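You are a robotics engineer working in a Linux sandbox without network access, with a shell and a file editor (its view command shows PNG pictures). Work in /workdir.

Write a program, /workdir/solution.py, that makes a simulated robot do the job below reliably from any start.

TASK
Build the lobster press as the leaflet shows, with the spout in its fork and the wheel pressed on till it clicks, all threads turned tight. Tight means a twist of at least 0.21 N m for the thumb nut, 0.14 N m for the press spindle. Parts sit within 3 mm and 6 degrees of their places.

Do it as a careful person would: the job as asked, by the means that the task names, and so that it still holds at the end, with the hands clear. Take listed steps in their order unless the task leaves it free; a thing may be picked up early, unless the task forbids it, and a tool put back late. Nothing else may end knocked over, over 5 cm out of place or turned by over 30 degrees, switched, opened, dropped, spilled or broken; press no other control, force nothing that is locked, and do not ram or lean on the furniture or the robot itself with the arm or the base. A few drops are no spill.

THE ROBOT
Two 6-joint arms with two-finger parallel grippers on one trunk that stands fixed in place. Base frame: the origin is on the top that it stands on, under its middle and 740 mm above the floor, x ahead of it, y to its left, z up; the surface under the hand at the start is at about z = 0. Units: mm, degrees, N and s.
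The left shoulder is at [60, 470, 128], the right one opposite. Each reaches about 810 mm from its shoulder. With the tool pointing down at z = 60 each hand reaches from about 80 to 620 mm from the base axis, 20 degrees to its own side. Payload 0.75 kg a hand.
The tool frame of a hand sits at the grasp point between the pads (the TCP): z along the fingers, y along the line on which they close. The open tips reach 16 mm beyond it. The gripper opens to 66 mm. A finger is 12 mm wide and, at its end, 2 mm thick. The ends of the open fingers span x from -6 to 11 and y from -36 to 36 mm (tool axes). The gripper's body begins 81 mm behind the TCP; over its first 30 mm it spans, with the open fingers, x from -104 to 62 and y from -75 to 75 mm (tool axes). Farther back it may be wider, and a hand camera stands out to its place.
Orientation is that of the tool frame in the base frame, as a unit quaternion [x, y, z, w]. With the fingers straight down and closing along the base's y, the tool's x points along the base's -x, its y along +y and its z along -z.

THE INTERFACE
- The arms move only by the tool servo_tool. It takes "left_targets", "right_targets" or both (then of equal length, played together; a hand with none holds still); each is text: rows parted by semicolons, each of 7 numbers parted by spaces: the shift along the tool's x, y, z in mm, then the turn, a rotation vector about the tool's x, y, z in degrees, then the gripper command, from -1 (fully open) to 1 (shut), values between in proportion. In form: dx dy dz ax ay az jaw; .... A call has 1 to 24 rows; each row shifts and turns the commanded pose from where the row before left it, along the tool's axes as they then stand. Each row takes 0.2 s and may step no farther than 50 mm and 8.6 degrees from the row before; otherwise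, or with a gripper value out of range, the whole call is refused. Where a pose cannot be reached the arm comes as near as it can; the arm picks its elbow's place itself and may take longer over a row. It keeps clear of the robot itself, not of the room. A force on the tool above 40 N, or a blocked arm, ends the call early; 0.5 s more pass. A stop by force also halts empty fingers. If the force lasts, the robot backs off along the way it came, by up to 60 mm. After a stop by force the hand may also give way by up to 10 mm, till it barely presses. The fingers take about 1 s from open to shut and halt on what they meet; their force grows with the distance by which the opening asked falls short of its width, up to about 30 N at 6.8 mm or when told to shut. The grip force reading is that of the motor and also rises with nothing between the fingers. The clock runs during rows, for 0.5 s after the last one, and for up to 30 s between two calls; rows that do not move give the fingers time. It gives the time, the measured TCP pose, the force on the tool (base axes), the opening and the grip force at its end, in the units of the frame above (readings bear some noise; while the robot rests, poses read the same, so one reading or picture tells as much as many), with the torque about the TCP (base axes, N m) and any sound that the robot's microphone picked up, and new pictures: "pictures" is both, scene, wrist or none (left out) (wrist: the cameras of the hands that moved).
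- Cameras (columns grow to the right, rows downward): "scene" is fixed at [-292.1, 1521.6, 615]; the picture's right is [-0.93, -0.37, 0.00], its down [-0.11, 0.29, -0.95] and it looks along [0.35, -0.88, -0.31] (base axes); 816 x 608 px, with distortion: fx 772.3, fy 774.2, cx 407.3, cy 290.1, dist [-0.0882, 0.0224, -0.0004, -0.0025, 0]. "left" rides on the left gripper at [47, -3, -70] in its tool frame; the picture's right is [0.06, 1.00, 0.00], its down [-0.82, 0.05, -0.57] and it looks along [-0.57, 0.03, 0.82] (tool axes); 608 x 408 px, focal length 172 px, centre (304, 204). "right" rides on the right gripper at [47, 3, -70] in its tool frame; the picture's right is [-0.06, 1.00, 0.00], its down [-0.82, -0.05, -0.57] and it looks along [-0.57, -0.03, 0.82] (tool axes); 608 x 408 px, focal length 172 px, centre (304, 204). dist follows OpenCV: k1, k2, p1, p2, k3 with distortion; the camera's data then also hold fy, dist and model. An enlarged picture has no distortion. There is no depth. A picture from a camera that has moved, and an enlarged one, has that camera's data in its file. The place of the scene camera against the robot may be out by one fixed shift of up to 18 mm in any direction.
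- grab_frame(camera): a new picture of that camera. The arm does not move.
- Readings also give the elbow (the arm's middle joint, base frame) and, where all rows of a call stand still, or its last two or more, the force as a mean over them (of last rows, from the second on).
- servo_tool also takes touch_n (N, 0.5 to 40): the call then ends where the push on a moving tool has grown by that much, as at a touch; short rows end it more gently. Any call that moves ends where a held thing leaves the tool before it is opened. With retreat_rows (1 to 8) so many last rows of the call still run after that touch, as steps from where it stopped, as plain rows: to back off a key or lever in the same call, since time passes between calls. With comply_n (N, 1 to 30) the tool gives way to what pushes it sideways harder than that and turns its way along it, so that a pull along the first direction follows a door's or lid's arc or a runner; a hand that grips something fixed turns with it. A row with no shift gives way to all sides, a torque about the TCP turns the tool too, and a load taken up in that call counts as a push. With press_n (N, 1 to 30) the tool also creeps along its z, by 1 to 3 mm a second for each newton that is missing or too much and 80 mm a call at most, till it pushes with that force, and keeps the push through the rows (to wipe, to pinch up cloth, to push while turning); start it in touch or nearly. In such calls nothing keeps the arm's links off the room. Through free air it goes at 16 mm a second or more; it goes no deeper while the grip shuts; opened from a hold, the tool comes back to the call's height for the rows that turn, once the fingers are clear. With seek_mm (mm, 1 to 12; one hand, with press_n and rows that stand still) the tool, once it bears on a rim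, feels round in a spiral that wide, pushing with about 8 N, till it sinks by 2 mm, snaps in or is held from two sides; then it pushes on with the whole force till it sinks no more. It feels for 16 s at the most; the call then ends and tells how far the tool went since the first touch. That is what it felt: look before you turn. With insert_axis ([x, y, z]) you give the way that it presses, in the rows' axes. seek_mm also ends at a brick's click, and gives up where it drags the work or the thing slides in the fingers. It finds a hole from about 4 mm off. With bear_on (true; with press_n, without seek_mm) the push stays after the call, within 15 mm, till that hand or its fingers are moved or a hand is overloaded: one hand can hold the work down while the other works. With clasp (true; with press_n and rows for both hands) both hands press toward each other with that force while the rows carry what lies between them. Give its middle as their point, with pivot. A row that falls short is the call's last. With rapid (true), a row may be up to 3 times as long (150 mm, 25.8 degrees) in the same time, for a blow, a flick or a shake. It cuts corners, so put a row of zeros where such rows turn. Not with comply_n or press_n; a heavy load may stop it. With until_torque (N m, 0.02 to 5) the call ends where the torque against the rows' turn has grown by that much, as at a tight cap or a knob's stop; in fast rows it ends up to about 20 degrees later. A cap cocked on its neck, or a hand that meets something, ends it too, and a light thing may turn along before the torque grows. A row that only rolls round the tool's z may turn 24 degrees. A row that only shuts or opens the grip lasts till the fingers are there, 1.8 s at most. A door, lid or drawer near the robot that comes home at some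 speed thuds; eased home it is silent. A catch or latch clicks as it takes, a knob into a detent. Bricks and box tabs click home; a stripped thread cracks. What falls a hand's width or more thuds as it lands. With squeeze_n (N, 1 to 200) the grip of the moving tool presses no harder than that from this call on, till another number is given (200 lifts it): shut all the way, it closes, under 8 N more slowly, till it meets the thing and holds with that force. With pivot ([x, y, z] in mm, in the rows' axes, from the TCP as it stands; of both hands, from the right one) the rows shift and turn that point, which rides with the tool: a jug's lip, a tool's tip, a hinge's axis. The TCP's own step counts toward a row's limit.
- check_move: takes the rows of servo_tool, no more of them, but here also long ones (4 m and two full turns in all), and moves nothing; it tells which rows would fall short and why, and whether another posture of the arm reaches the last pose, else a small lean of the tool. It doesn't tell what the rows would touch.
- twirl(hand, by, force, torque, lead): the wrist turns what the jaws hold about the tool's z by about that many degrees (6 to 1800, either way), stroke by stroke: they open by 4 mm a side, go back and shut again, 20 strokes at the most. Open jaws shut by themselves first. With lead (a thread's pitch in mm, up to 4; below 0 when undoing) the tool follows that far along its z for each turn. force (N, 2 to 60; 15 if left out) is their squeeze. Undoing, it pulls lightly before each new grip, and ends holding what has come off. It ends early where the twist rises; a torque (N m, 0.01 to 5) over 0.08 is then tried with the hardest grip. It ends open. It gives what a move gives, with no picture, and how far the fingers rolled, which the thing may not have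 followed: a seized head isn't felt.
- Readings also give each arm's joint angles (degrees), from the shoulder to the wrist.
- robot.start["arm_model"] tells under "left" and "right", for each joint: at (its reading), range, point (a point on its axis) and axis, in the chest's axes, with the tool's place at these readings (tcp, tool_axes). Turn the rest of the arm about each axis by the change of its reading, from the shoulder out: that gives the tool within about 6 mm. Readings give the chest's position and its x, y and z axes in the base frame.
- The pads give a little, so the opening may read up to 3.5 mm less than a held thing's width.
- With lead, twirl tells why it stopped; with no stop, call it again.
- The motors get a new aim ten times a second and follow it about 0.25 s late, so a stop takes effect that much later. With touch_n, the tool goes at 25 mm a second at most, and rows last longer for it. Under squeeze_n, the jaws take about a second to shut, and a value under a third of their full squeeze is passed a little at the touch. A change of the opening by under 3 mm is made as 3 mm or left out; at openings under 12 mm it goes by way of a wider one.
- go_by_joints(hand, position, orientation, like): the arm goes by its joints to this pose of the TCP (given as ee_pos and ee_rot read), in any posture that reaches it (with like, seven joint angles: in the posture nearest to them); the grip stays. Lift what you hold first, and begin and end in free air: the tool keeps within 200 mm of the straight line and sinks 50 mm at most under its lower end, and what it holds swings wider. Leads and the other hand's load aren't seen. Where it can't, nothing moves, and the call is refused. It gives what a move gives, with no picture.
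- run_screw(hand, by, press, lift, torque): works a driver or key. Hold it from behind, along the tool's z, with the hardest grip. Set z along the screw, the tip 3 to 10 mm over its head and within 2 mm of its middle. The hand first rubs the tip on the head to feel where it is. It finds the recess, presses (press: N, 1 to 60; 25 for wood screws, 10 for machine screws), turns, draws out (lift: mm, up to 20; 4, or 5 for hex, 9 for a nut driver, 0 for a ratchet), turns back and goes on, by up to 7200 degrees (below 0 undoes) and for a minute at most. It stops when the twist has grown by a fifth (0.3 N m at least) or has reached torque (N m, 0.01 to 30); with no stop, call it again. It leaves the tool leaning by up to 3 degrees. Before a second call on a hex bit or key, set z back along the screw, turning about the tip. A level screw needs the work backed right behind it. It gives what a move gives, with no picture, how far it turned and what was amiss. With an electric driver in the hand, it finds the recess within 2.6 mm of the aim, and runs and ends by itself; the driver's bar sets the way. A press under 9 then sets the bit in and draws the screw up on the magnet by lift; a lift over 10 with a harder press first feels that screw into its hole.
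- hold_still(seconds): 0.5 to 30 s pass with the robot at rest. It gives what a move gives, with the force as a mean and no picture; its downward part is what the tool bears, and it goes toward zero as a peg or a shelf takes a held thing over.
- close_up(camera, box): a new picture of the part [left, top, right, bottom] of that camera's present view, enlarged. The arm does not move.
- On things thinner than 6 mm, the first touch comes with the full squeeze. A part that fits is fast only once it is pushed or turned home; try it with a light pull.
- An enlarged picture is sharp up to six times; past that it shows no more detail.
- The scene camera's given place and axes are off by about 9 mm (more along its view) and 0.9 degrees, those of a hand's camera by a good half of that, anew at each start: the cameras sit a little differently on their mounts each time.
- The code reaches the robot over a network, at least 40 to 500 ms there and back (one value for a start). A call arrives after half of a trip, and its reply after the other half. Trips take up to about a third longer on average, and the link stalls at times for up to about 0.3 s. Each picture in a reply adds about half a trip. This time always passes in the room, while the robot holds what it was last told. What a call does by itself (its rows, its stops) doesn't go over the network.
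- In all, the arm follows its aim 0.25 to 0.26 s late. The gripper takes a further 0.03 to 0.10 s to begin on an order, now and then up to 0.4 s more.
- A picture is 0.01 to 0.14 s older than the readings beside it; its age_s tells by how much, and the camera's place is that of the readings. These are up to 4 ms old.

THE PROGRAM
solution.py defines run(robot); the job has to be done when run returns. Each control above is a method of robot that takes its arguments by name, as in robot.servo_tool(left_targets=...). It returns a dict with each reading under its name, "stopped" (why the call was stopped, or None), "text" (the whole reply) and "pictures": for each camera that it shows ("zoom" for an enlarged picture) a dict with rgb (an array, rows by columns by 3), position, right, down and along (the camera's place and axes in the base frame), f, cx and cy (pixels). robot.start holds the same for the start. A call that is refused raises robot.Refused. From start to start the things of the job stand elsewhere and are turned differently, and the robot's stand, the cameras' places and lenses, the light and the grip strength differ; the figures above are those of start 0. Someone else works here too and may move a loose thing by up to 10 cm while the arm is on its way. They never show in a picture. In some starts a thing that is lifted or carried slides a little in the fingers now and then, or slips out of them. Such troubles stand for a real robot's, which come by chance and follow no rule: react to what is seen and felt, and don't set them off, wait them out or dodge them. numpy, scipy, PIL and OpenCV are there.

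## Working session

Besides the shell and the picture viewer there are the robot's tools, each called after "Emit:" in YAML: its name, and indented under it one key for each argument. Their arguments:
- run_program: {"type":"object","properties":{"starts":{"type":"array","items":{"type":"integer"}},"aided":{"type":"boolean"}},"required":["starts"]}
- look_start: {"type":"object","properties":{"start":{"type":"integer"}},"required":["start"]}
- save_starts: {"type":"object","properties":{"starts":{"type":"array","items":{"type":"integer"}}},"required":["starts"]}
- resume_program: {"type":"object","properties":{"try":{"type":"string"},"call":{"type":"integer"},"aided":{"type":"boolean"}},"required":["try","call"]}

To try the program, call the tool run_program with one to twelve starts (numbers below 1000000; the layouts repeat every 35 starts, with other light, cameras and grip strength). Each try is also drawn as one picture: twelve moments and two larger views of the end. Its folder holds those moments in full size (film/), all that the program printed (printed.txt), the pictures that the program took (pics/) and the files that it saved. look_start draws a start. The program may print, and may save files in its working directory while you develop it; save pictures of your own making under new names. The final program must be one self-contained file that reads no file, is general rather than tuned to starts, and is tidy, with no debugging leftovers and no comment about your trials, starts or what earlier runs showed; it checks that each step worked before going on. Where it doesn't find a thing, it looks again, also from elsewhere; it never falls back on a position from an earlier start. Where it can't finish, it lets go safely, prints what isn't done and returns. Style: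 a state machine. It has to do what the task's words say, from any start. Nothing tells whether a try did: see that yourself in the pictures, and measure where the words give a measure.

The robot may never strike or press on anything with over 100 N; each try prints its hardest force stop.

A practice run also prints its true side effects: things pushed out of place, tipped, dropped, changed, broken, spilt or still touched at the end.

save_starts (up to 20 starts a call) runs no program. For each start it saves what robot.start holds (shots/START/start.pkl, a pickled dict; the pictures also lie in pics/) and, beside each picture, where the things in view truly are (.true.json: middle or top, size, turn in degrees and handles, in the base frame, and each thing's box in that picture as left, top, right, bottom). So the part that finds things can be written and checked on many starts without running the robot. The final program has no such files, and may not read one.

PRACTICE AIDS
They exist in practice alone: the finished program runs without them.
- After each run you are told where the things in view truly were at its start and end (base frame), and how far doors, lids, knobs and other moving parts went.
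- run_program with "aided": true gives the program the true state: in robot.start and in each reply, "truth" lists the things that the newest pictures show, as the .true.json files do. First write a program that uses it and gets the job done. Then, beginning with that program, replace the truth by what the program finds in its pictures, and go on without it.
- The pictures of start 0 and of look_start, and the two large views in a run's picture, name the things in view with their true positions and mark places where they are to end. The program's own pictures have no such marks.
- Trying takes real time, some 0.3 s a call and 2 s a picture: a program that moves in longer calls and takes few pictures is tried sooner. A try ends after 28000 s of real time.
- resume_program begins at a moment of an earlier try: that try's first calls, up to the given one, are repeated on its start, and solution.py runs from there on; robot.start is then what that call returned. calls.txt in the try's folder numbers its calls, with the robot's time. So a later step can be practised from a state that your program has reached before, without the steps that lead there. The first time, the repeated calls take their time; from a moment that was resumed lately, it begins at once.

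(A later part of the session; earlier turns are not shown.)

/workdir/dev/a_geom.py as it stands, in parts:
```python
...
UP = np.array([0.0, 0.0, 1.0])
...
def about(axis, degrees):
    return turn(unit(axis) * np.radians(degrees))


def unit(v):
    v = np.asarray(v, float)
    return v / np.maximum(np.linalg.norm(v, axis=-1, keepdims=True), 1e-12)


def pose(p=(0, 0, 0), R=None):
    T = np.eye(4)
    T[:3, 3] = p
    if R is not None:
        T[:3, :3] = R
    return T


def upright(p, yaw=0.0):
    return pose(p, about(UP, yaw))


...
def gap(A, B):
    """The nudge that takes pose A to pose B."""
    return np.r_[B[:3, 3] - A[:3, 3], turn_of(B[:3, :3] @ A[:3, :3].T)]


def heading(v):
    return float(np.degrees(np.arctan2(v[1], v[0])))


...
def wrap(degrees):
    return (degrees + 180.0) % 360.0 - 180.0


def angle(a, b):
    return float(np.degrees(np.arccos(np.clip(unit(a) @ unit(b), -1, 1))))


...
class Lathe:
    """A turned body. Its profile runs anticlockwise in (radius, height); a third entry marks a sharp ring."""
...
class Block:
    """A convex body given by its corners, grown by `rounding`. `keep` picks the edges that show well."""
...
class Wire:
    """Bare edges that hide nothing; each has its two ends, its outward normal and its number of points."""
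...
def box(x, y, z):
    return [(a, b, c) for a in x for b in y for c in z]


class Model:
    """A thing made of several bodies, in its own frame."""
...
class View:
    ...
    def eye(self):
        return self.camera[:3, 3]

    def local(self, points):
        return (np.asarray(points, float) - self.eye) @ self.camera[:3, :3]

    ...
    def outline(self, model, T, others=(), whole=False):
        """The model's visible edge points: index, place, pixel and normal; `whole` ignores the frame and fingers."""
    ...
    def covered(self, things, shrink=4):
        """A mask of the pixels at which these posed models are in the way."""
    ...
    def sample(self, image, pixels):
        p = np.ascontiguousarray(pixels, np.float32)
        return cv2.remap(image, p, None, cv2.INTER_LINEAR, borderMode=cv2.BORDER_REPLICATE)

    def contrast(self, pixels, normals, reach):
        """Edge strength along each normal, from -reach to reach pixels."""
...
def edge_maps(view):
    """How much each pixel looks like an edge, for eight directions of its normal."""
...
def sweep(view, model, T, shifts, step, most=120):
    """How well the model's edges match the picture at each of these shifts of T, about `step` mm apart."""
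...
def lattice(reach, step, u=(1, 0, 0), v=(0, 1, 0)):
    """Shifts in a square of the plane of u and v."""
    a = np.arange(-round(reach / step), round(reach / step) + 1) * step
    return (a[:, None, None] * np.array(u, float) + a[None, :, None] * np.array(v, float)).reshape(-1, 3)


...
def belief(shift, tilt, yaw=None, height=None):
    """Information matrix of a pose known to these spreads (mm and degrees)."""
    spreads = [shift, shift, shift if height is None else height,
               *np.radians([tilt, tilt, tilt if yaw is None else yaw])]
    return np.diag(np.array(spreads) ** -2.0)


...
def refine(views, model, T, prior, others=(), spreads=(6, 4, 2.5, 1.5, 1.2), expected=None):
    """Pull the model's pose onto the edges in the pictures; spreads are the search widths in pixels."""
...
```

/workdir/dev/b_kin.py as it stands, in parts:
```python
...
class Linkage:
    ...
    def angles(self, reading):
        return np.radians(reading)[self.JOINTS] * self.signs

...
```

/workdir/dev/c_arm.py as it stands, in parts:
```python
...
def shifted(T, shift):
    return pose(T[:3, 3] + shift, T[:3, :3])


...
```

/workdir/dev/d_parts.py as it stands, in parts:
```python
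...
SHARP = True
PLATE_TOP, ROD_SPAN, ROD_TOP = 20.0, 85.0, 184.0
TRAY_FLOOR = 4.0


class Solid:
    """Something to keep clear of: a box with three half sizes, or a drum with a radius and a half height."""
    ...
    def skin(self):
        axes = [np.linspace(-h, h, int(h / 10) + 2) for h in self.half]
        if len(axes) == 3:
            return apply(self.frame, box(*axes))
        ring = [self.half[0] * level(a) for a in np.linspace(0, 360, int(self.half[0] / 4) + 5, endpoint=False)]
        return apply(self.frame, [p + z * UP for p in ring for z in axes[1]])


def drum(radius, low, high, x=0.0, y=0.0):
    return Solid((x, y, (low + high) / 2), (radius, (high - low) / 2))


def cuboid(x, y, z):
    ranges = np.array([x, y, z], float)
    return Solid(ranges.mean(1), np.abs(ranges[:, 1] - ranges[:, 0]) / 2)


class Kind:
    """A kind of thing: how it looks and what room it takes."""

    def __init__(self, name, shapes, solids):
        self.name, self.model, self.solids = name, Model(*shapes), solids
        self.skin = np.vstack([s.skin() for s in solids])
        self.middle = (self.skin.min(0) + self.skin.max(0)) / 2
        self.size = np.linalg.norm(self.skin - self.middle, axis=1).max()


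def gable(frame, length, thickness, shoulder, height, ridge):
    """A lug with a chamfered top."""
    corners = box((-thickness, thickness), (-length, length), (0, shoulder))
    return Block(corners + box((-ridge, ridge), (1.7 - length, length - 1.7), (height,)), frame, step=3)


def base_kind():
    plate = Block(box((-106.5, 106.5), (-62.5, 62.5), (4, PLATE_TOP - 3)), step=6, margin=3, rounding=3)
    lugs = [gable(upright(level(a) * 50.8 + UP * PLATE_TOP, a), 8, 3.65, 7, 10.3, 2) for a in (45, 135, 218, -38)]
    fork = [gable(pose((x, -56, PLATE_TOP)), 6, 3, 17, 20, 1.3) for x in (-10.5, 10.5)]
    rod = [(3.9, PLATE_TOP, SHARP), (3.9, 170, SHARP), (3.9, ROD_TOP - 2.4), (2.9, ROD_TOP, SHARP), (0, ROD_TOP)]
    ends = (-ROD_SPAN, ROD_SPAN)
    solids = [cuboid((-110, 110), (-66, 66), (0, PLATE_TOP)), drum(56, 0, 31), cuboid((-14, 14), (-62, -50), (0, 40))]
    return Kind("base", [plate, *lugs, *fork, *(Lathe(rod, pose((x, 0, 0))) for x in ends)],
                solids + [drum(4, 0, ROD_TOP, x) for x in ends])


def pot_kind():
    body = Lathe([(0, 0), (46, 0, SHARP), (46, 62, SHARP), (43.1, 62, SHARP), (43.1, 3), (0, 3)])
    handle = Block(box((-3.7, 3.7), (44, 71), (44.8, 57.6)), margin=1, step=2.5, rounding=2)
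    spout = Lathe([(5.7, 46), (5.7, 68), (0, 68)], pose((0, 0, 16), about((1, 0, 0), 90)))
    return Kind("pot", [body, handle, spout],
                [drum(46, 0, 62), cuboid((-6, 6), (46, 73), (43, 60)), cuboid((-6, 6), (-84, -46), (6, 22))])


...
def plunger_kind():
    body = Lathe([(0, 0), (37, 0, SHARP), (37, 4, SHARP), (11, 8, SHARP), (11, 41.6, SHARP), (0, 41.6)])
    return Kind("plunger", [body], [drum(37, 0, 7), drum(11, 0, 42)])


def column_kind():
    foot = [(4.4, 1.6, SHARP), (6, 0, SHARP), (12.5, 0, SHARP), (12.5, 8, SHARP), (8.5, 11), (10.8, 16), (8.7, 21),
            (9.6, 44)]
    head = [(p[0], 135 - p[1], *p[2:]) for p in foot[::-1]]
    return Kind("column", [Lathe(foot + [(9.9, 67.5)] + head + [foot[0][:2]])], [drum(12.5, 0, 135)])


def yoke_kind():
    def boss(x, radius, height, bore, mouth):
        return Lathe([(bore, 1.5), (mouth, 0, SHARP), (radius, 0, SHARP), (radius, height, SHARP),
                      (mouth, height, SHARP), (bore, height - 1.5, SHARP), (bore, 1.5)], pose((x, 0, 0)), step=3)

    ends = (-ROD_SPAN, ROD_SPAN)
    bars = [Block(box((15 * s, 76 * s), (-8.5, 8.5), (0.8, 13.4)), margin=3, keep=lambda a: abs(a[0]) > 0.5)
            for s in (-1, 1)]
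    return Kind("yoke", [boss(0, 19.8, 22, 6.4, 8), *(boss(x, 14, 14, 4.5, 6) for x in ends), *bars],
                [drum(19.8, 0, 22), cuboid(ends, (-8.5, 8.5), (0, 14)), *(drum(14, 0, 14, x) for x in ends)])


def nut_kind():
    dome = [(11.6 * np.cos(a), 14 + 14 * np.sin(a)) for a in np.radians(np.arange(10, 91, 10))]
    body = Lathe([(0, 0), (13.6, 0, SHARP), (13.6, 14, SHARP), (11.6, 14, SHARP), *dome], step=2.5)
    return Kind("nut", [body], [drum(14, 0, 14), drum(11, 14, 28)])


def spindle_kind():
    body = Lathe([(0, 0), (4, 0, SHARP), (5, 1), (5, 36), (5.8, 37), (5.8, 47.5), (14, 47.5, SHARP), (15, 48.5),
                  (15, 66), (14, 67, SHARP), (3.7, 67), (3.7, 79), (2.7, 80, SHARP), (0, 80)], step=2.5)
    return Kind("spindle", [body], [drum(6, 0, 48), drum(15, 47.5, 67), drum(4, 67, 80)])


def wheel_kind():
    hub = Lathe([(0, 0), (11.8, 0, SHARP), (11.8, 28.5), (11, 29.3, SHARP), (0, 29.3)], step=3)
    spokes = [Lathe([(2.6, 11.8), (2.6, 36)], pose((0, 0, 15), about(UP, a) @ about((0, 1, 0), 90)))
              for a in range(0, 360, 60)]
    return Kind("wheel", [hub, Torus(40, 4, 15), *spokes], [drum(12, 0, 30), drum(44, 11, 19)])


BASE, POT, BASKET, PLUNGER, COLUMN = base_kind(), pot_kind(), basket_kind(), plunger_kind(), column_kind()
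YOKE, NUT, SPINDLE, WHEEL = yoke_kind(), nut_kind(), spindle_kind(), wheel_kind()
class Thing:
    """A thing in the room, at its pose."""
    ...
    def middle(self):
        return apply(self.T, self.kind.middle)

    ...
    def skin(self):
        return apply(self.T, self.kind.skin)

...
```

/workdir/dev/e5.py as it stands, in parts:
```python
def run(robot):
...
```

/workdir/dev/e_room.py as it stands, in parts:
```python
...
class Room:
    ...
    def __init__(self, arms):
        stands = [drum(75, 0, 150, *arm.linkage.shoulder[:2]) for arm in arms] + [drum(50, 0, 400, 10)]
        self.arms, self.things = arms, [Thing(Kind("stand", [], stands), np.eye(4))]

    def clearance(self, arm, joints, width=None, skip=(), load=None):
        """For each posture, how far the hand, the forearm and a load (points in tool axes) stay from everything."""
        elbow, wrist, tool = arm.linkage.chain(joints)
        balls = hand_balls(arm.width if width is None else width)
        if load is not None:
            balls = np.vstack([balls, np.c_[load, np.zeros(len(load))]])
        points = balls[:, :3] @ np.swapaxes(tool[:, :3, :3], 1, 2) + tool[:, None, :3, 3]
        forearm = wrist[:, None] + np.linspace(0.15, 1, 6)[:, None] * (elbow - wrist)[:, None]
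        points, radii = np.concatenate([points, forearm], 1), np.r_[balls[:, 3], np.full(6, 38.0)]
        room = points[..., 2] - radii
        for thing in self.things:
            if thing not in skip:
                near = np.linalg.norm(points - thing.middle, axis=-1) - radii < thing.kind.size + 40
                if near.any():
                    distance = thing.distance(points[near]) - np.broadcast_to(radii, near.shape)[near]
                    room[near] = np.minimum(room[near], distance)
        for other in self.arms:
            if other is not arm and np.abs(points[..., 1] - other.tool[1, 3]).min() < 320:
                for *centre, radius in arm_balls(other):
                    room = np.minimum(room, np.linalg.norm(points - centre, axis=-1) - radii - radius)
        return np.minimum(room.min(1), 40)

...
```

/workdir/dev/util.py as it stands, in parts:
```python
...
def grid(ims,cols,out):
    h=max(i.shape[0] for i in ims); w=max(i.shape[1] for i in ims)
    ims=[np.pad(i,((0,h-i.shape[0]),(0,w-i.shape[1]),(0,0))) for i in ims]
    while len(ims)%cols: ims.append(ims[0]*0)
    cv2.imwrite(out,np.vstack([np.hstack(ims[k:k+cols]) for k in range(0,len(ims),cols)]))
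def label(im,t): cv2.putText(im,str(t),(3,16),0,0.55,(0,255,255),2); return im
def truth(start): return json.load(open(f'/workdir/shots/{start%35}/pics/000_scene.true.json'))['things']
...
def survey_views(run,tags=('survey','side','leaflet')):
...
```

View /workdir/v/a.png

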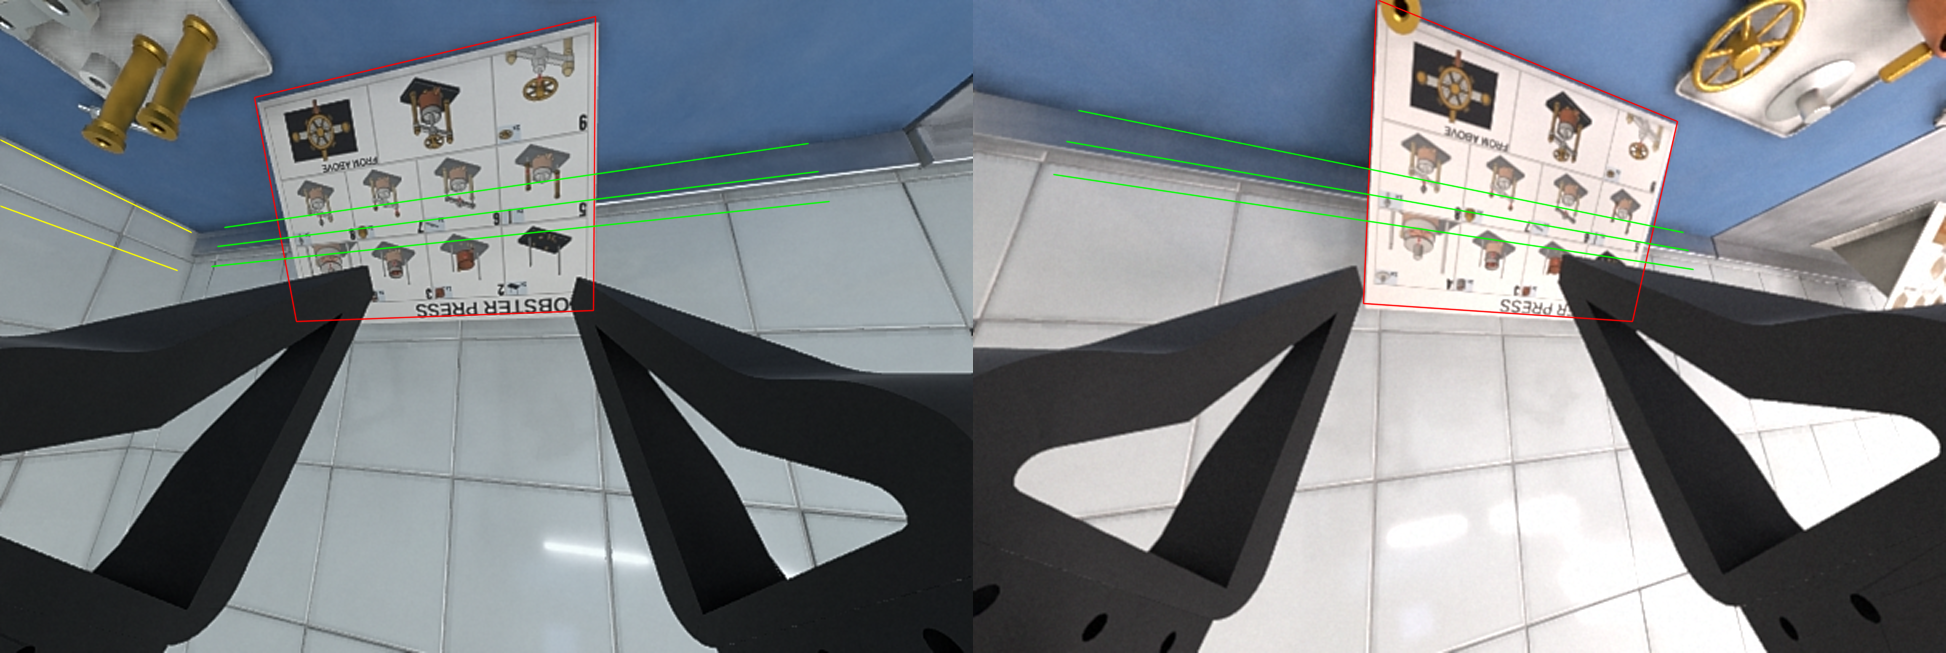

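```bash
cd /workdir/dev; python3 - <<'E'
t=open('d_parts.py').read()
a=t.index('class Kind:'); b=t.index('def gable(')
t=t[:a]+'''class Kind:
    """A kind of thing: how it looks, what room it takes, and after how many degrees of turn it is like itself."""

    def __init__(self, name, shapes, solids, warmth=(-9, 9), period=0):
        self.name, self.model, self.solids, self.warmth, self.period = name, Model(*shapes), solids, warmth, period
        self.skin = np.vstack([s.skin() for s in solids])
        self.middle = (self.skin.min(0) + self.skin.max(0)) / 2
        self.size = np.linalg.norm(self.skin - self.middle, axis=1).max()

    def rests(self, tilts):
        """Poses at all headings in which the thing lies on the origin, tipped over by these angles."""
        poses = []
        for tilt in tilts:
            R = about((0, 1, 0), tilt)
            T = pose(-R @ self.middle * [1, 1, 0] - UP * (self.skin @ R[2]).min(), R)
            span = 360 if tilt % 180 else self.period
            count = int(np.radians(span) * self.size / 8) + 1
            poses += [upright((0, 0, 0), span * k / count) @ T for k in range(count)]
        return poses


'''+t[b:]
t=t.replace('''TRAY_FLOOR = 4.0
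''','''TRAY_FLOOR = 4.0
BRASS, STEEL = (0.35, 9), (-0.42, 0.3)
''')
t=t.replace("solids + [drum(4, 0, ROD_TOP, x) for x in ends])","solids + [drum(4, 0, ROD_TOP, x) for x in ends], period=360)")
t=t.replace("""    return Kind("pot", [body, handle, spout],
                [drum(46, 0, 62), cuboid((-6, 6), (46, 73), (43, 60)), cuboid((-6, 6), (-84, -46), (6, 22))])""",
"""    solids = [drum(46, 0, 62), cuboid((-6, 6), (46, 73), (43, 60)), cuboid((-6, 6), (-84, -46), (6, 22))]
    return Kind("pot", [body, handle, spout], solids, BRASS, 360)""")
t=t.replace("[drum(37, 0, 7), drum(11, 0, 42)])","[drum(37, 0, 7), drum(11, 0, 42)], STEEL)")
t=t.replace("[drum(12.5, 0, 135)])","[drum(12.5, 0, 135)], BRASS)")
t=t.replace("""    return Kind("yoke", [boss(0, 19.8, 22, 6.4, 8), *(boss(x, 14, 14, 4.5, 6) for x in ends), *bars],
                [drum(19.8, 0, 22), cuboid(ends, (-8.5, 8.5), (0, 14)), *(drum(14, 0, 14, x) for x in ends)])""",
"""    bosses = [boss(0, 19.8, 22, 6.4, 8), *(boss(x, 14, 14, 4.5, 6) for x in ends)]
    solids = [drum(19.8, 0, 22), cuboid(ends, (-8.5, 8.5), (0, 14)), *(drum(14, 0, 14, x) for x in ends)]
    return Kind("yoke", bosses + bars, solids, STEEL, 180)""")
t=t.replace("[drum(14, 0, 14), drum(11, 14, 28)])","[drum(14, 0, 14), drum(11, 14, 28)], BRASS)")
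t=t.replace("drum(4, 67, 80)])","drum(4, 67, 80)], STEEL)")
t=t.replace("[drum(12, 0, 30), drum(44, 11, 19)])","[drum(12, 0, 30), drum(46, 11, 19)], BRASS, 60)")
t=t.replace('''BASE, POT, BASKET''','''def tray_kind(name, period, shapes=(), solids=()):
    corners = np.array([(125, 135, 13), (-125, 135, 13), (-125, -135, 13), (125, -135, 13)])
    sides = list(zip(corners, np.roll(corners, -1, 0)))
    rim = Wire([(a + 0.06 * (b - a), b + 0.06 * (a - b), unit(np.cross(b - a, UP)), 25) for a, b in sides])
    walls = [Solid((a + b) / 2 * (0.985, 0.985, 0.55), np.abs(b - a) / 2 + (2.5, 2.5, 7)) for a, b in sides]
    return Kind(name, [rim, *shapes], [cuboid((-124, 124), (-134, 134), (0, TRAY_FLOOR)), *walls, *solids],
                period=period)


def drainer_kind():
    rests = [((x - 4, x + 4), (-17, 27), (TRAY_FLOOR, 14)) for x in (-50, 50)]
    socket = Lathe([(12.5, TRAY_FLOOR), (12.5, 34, SHARP), (5.5, 34, SHARP), (5.5, 20)], pose((75, 90, 0)))
    return tray_kind("drainer", 360, [socket, *(Block(box(*r), keep=lambda a: abs(a[1]) > 0.5) for r in rests)],
                     [*(cuboid(*r) for r in rests), drum(12.5, 0, 34, 75, 90), *(drum(4, 0, 60, x, 90) for x in (-75, 0))])


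def leaflet_kind():
    board = [(x, y + dy, z) for x in (-210, 210) for y, z in ((-95, 2), (36, 265)) for dy in (0, 1)]
    foot = Block(box((-210, 210), (-90, 96), (0, 2)), keep=lambda a: False)
    slab = Solid((0, -12, 124), (210, 20, 147), about((1, 0, 0), -26.5))
    return Kind("leaflet", [Block(board, step=10), foot], [slab, cuboid((-210, 210), (-10, 96), (0, 130))], period=360)


TRAY, DRAINER, LEAFLET = tray_kind("tray", 180), drainer_kind(), leaflet_kind()
BASE, POT, BASKET''')
open('d_parts.py','w').write(t)
t=open('e_room.py').read()
t=t.replace('''        self.arms, self.things = arms, [Thing(Kind("stand", [], stands), np.eye(4))]
''','''        walls = [cuboid((730, 760), (-600, 600), (0, 700)), cuboid((-100, 740), (-625, -595), (0, 700))]
        self.arms, self.things = arms, [Thing(Kind("room", [], stands + walls), np.eye(4))]
''')
t=t.replace('''        points, radii = np.concatenate([points, forearm], 1), np.r_[balls[:, 3], np.full(6, 38.0)]
''','''        corner = elbow - 60 * unit(np.cross(np.cross(elbow - arm.linkage.shoulder, wrist - elbow), elbow - arm.linkage.shoulder))
        points, radii = np.concatenate([points, forearm, corner[:, None]], 1), np.r_[balls[:, 3], [38] * 6, 20]
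''')
open('e_room.py','w').write(t)
E
cat > g_find.py <<'E'
from f_calib import *


# ------------------------------------------------------------------ finding things

def grade(views, kind, T, others):
    """How well the pictures bear out a thing at this pose, by its edges and its colour: from 0 to 1."""
    clear, colours, whole = [], [], 1
    for view in views:
        _, _, pixels, normals = view.outline(kind.model, T, others)
        if len(pixels) > 3:
            strength = view.contrast(pixels, normals, 7)
            edge, around = strength[:, 6:9].max(1), strength[:, [0, 1, 2, 3, 4, 10, 11, 12, 13, 14]].mean(1)
            clear.append(np.maximum(edge - 0.8 * around - 0.01, 0) / (edge + 0.03))
            inside = view.sample(view.tone, (pixels - 2.5 * normals)[None])[0]
            colours.append(inside[:, 0] - inside[:, 2])
            whole = max(whole, len(view.outline(kind.model, T, whole=True)[0]))
    if not clear:
        return 0.0
    clear, colours = np.concatenate(clear), np.concatenate(colours)
    fitting = np.mean((colours > kind.warmth[0]) & (colours < kind.warmth[1]))
    return float(clear.sum() / max(len(clear), 0.6 * whole) * min(fitting / 0.7, 1))


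def candidates(view, kind, rests, region, step):
    """Scores and poses at which the picture's edges suggest the thing, the best one for each tile and heading."""
    tile = max(140.0, 1.5 * kind.size)
    counts = np.ceil((region[1] - region[0]) / tile).astype(int)
    size = (region[1] - region[0]) / counts
    shifts = lattice(size.max() / 2, step)
    shifts = shifts[(np.abs(shifts[:, :2]) < size / 2 + step).all(1)]
    found = []
    for index in np.ndindex(*counts):
        centre = np.r_[region[0] + size * (np.array(index) + 0.5), TRAY_FLOOR * (kind.size < 150)]
        seen = shifts[view.inside(view.pixels(centre + shifts + UP * kind.middle[2] / 2), -kind.size / 4)]
        for T in rests if len(seen) else ():
            T = shifted(T, centre)
            scores = sweep(view, kind.model, T, seen, step, 80)
            for _ in range(2):
                found.append((scores.max(), shifted(T, seen[scores.argmax()]), view))
                scores = np.where(np.linalg.norm(seen - seen[scores.argmax()], axis=1) < 20, -1, scores)
    return found


def hunt(views, kind, tilts, region, others, prior, keep=6):
    """The best grade and pose of a thing of this kind within a region (lowest and highest x and y)."""
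    step, region = np.clip(kind.size / 16, 4, 10), np.array(region, float)
    found = [c for view in views for c in candidates(view, kind, kind.rests(tilts), region, step)]
    tried, best = [], (0.0, None)
    for _, T, view in sorted(found, key=lambda c: -c[0]):
        if any(np.linalg.norm(gap(T, U) * [1, 1, 1, *[kind.size] * 3]) < 3 * step for U in tried):
            continue
        tried.append(T)
        width = np.clip(step * view.f / view.local(T[:3, 3])[2], 3, 10)
        near = refine([view], kind.model, T, prior, others, np.geomspace(width, 2, 4)).T
        near = refine(views, kind.model, near, prior, others, (5, 3, 2, 1.5), expected=T).T
        best = max(best, (grade(views, kind, near, others), near), key=lambda option: option[0])
        if len(tried) == keep:
            break
    return best


def explain(views, thing):
    """Takes a found thing's edges out of the search for the others."""
    for view in views:
        edge_maps(view)
        view.clear &= ~view.covered([(thing.kind.model, thing.T)])
E
cat > t_find.py <<'E'
import sys,time; sys.path.insert(0,'/workdir/dev')
from util import *
from g_find import *
NAME={'leaflet':'lobster press leaflet','tray':'pot tray','drainer':'peg drainer','pot':'juice pot','basket':'shell basket','plunger':'plunger','wheel':'hand wheel','column':'column','yoke':'yoke','spindle':'press spindle','nut':'thumb nut'}
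def go(run,tags):
    s=int(run.split('start')[1]); V,B,A=survey_views(run,tags); tr=truth(s); others=[(BASE.model,B)]; explain(V,Thing(BASE,B)); out=[]; t00=time.time()
    Lr=((200,130),(520,470)); Rr=((180,-420),(680,-10))
    for kind,tilts,reg,pr,side in [(LEAFLET,[0],((540,-150),(700,260)),belief(20,.1,8,.5),None),(TRAY,[0],((280,220),(440,400)),belief(20,.1,8,.5),'left'),(DRAINER,[0],((280,-280),(440,-120)),belief(20,.1,8,.5),'right'),
        (POT,[0],Lr,belief(10,1,10,2),'left'),(BASKET,[0],Lr,belief(10,1,1,2),'left'),(WHEEL,[0],Lr,belief(10,5,10,3),'left'),(PLUNGER,[0],Lr,belief(10,1,1,2),'left'),
        (COLUMN,[0],Rr,belief(10,1,1,2),'right'),(COLUMN,[0],Rr,belief(10,1,1,2),'right'),(YOKE,[0],Rr,belief(10,6,10,8),'right'),(NUT,[0],Rr,belief(10,1,1,2),'right'),(NUT,[0],Rr,belief(10,1,1,2),'right'),(SPINDLE,[0,92],Rr,belief(10,5,10,3),'right')]:
        vs=[v for v in V if (v.tag=='leaflet')==(side is None) and side in (None,v.arm.name)]; t0=time.time()
        if kind is LEAFLET: kind.rests=lambda t:[upright((0,0,0),y) for y in range(-111,-68,3)]
        g,T=hunt(vs,kind,tilts,reg,others,pr); th=Thing(kind,T); m=th.middle
        c=min((t for t in tr if t['name']==NAME[kind.name]),key=lambda t:np.linalg.norm(m-t['centre'])); e=m-c['centre']
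        if kind not in (TRAY,DRAINER): explain(V,th); others.append((kind.model,T))
        g2=hunt(vs,kind,tilts,reg,others,pr)[0] if '-2' in sys.argv and kind.size<150 else 0
        out.append(f"{kind.name[:4]} {g:.2f}/{g2:.2f} {e[0]:.0f},{e[1]:.0f},{e[2]:.0f} t{angle(T[:3,2],UP)-c['tilt']:.0f}"+(f" y{wrap((heading(T[:3,0])-c['yaw'])*360/kind.period)*kind.period/360:.0f}" if kind.period>60 else '')+f" {time.time()-t0:.1f}s"+(' BAD' if np.linalg.norm(e[:2])>12 else ''))
    print(s,f'{time.time()-t00:.0f}s',' | '.join(out),flush=True)
if __name__=='__main__':
    for r in sys.argv[2:]:
        if r[0]!='-': go(r,sys.argv[1].split(','))
E
cd ..; (python3 dev/t_find.py survey,leaflet -2 012_start{2,10,12,14} & python3 dev/t_find.py survey,leaflet -2 012_start{19,23,26}; wait)
```

```text
2 73s leaf 0.66/0.00 -1,1,-9 t0 y-1 1.0s | tray 0.66/0.00 0,-1,-1 t0 y1 0.9s | drai 0.54/0.00 -2,1,14 t0 y-0 2.6s | pot 0.50/0.01 -4,1,-4 t0 y1 15.4s | bask 0.56/0.31 -1,-2,-4 t2 1.3s | whee 0.61/0.00 -1,-0,-4 t-1 4.3s | plun 0.61/0.19 -0,1,-1 t0 1.3s | colu 0.71/0.69 -1,2,-2 t0 2.6s | colu 0.69/0.03 -2,1,-1 t0 1.9s | yoke 0.63/0.26 -2,1,-0 t-0 y-0 20.1s | nut 0.48/0.47 -2,2,0 t0 2.1s | nut 0.47/0.36 -3,-0,-0 t0 2.1s | spin 0.32/0.27 -101,123,-21 t88 17.9s BAD
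19 74s leaf 0.76/0.00 4,-5,-9 t0 y0 1.1s | tray 0.80/0.00 5,-3,-1 t0 y-0 1.0s | drai 0.62/0.00 0,-3,13 t0 y-0 2.6s | pot 0.53/0.15 14,-1,-3 t0 y-169 15.6s BAD | bask 0.43/0.26 6,-2,-2 t0 1.4s | whee 0.61/0.02 6,-3,-2 t1 4.6s | plun 0.68/0.68 6,-2,-1 t1 1.4s | colu 0.73/0.67 2,-3,-3 t0 2.4s | colu 0.67/0.34 1,-3,-2 t0 2.1s | yoke 0.67/0.27 0,-3,-1 t1 y-0 19.5s | nut 0.57/0.64 -1,-2,4 t0 2.1s | nut 0.64/0.61 -1,-2,3 t0 2.1s | spin 0.42/0.23 1,-6,4 t-2 18.6s
23 72s leaf 0.69/0.00 0,4,-8 t0 y1 1.0s | tray 0.78/0.00 -3,-1,-1 t0 y1 0.8s | drai 0.70/0.00 -1,2,13 t0 y1 2.4s | pot 0.48/0.02 -8,0,-1 t1 y2 15.5s | bask 0.60/0.27 -3,-1,-1 t0 1.3s | whee 0.59/0.01 -3,0,-0 t4 4.3s | plun 0.59/0.21 -5,2,2 t1 1.3s | colu 0.68/0.63 -1,4,-3 t1 2.3s | colu 0.63/0.02 0,3,-2 t0 2.0s | yoke 0.70/0.29 -2,1,0 t1 y1 18.7s | nut 0.64/0.52 -3,4,3 t0 2.0s | nut 0.52/0.00 1,5,3 t0 2.1s | spin 0.30/0.28 212,191,4 t-1 18.3s BAD
10 76s leaf 0.63/0.00 2,-3,-8 t0 y1 1.2s | tray 0.74/0.00 -2,-2,0 t0 y0 0.9s | drai 0.63/0.00 -3,-2,13 t0 y1 2.6s | pot 0.52/0.09 -5,-3,-2 t1 y1 15.4s | bask 0.53/0.29 -1,-5,-3 t2 1.3s | whee 0.65/0.02 2,-2,-1 t-1 4.5s | plun 0.60/0.40 -2,0,1 t1 1.3s | colu 0.58/0.53 -2,-2,-4 t1 2.3s | colu 0.53/0.03 -3,-3,0 t1 2.0s | yoke 0.66/0.16 -2,-4,-1 t0 y1 20.0s | nut 0.62/0.49 -1,-4,-2 t0 2.4s | nut 0.49/0.48 -3,-2,0 t0 2.3s | spin 0.34/0.31 -7,-4,3 t5 20.2s
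26 71s leaf 0.72/0.00 -1,-0,-9 t0 y-0 1.2s | tray 0.77/0.00 -1,2,-1 t0 y0 0.9s | drai 0.69/0.00 -3,2,13 t0 y-0 2.6s | pot 0.42/0.00 -2,7,-1 t2 y0 15.4s | bask 0.37/0.34 -1,2,-2 t0 1.3s | whee 0.59/0.03 -1,1,-2 t1 4.3s | plun 0.64/0.64 -2,2,1 t0 1.4s | colu 0.72/0.66 -2,2,-1 t0 2.4s | colu 0.66/0.06 -2,2,-1 t0 1.9s | yoke 0.67/0.26 -3,1,0 t-0 y-1 18.9s | nut 0.60/0.54 -2,1,-1 t0 2.1s | nut 0.54/0.12 -1,3,0 t0 2.1s | spin 0.46/0.35 -1,2,-4 t6 16.3s
12 69s leaf 0.70/0.00 2,-1,-9 t0 y-0 1.0s | tray 0.77/0.00 3,1,-2 t0 y-0 0.8s | drai 0.71/0.00 2,-0,13 t0 y-0 2.3s | pot 0.52/0.01 1,1,-4 t1 y0 15.4s | bask 0.51/0.32 3,2,-4 t0 1.4s | whee 0.60/0.03 3,1,-4 t1 4.6s | plun 0.62/0.22 3,0,-1 t0 1.3s | colu 0.73/0.70 3,-1,-0 t0 2.4s | colu 0.70/0.14 3,-1,-2 t0 2.2s | yoke 0.67/0.24 2,-0,-2 t-0 y0 18.9s | nut 0.64/0.55 2,-1,-1 t0 2.0s | nut 0.55/0.35 3,1,-1 t0 2.2s | spin 0.35/0.29 -50,-204,29 t-86 14.1s BAD
14 67s leaf 0.75/0.00 2,1,-9 t0 y0 0.8s | tray 0.75/0.00 0,2,-1 t0 y0 0.7s | drai 0.70/0.00 2,0,13 t0 y0 1.8s | pot 0.55/0.01 8,3,-3 t1 y-168 14.8s | bask 0.53/0.29 1,1,-2 t0 1.2s | whee 0.65/0.04 1,2,-3 t-0 4.4s | plun 0.64/0.64 0,2,0 t0 1.4s | colu 0.71/0.70 2,1,-2 t0 2.3s | colu 0.70/0.27 2,0,-1 t0 1.8s | yoke 0.59/0.25 2,0,-0 t1 y0 18.0s | nut 0.51/0.45 3,-1,0 t0 2.2s | nut 0.45/0.19 4,-2,-0 t0 2.1s | spin 0.56/0.39 5,3,-1 t6 15.7s
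```

```bash
cd /workdir; cat > /tmp/a.py <<'E'
import sys; sys.path.insert(0,'/workdir/dev')
from util import *
from g_find import *
ims=[]
for s in (2,10,12,14,19,23,26):
    V,B,A=survey_views(f'012_start{s}',('survey','side')); t=[t for t in truth(s) if t['name']=='press spindle'][0]; c=np.array(t['centre'])
    row=[]
    for v in V:
        p=v.pixels(c)
        if v.arm.name=='right' and v.inside(p,5):
            im=cv2.getRectSubPix(v.rgb[:,:,::-1].copy(),(130,130),tuple(p.astype(float))); row.append(label(cv2.resize(im,None,fx=2,fy=2,interpolation=cv2.INTER_CUBIC),f'{s} {v.call} {v.f/v.local(c)[2]:.1f}'))
    ims+=row
grid(ims,7,'v/a.png')
E
python3 /tmp/a.py
```

```text
(no output)
```

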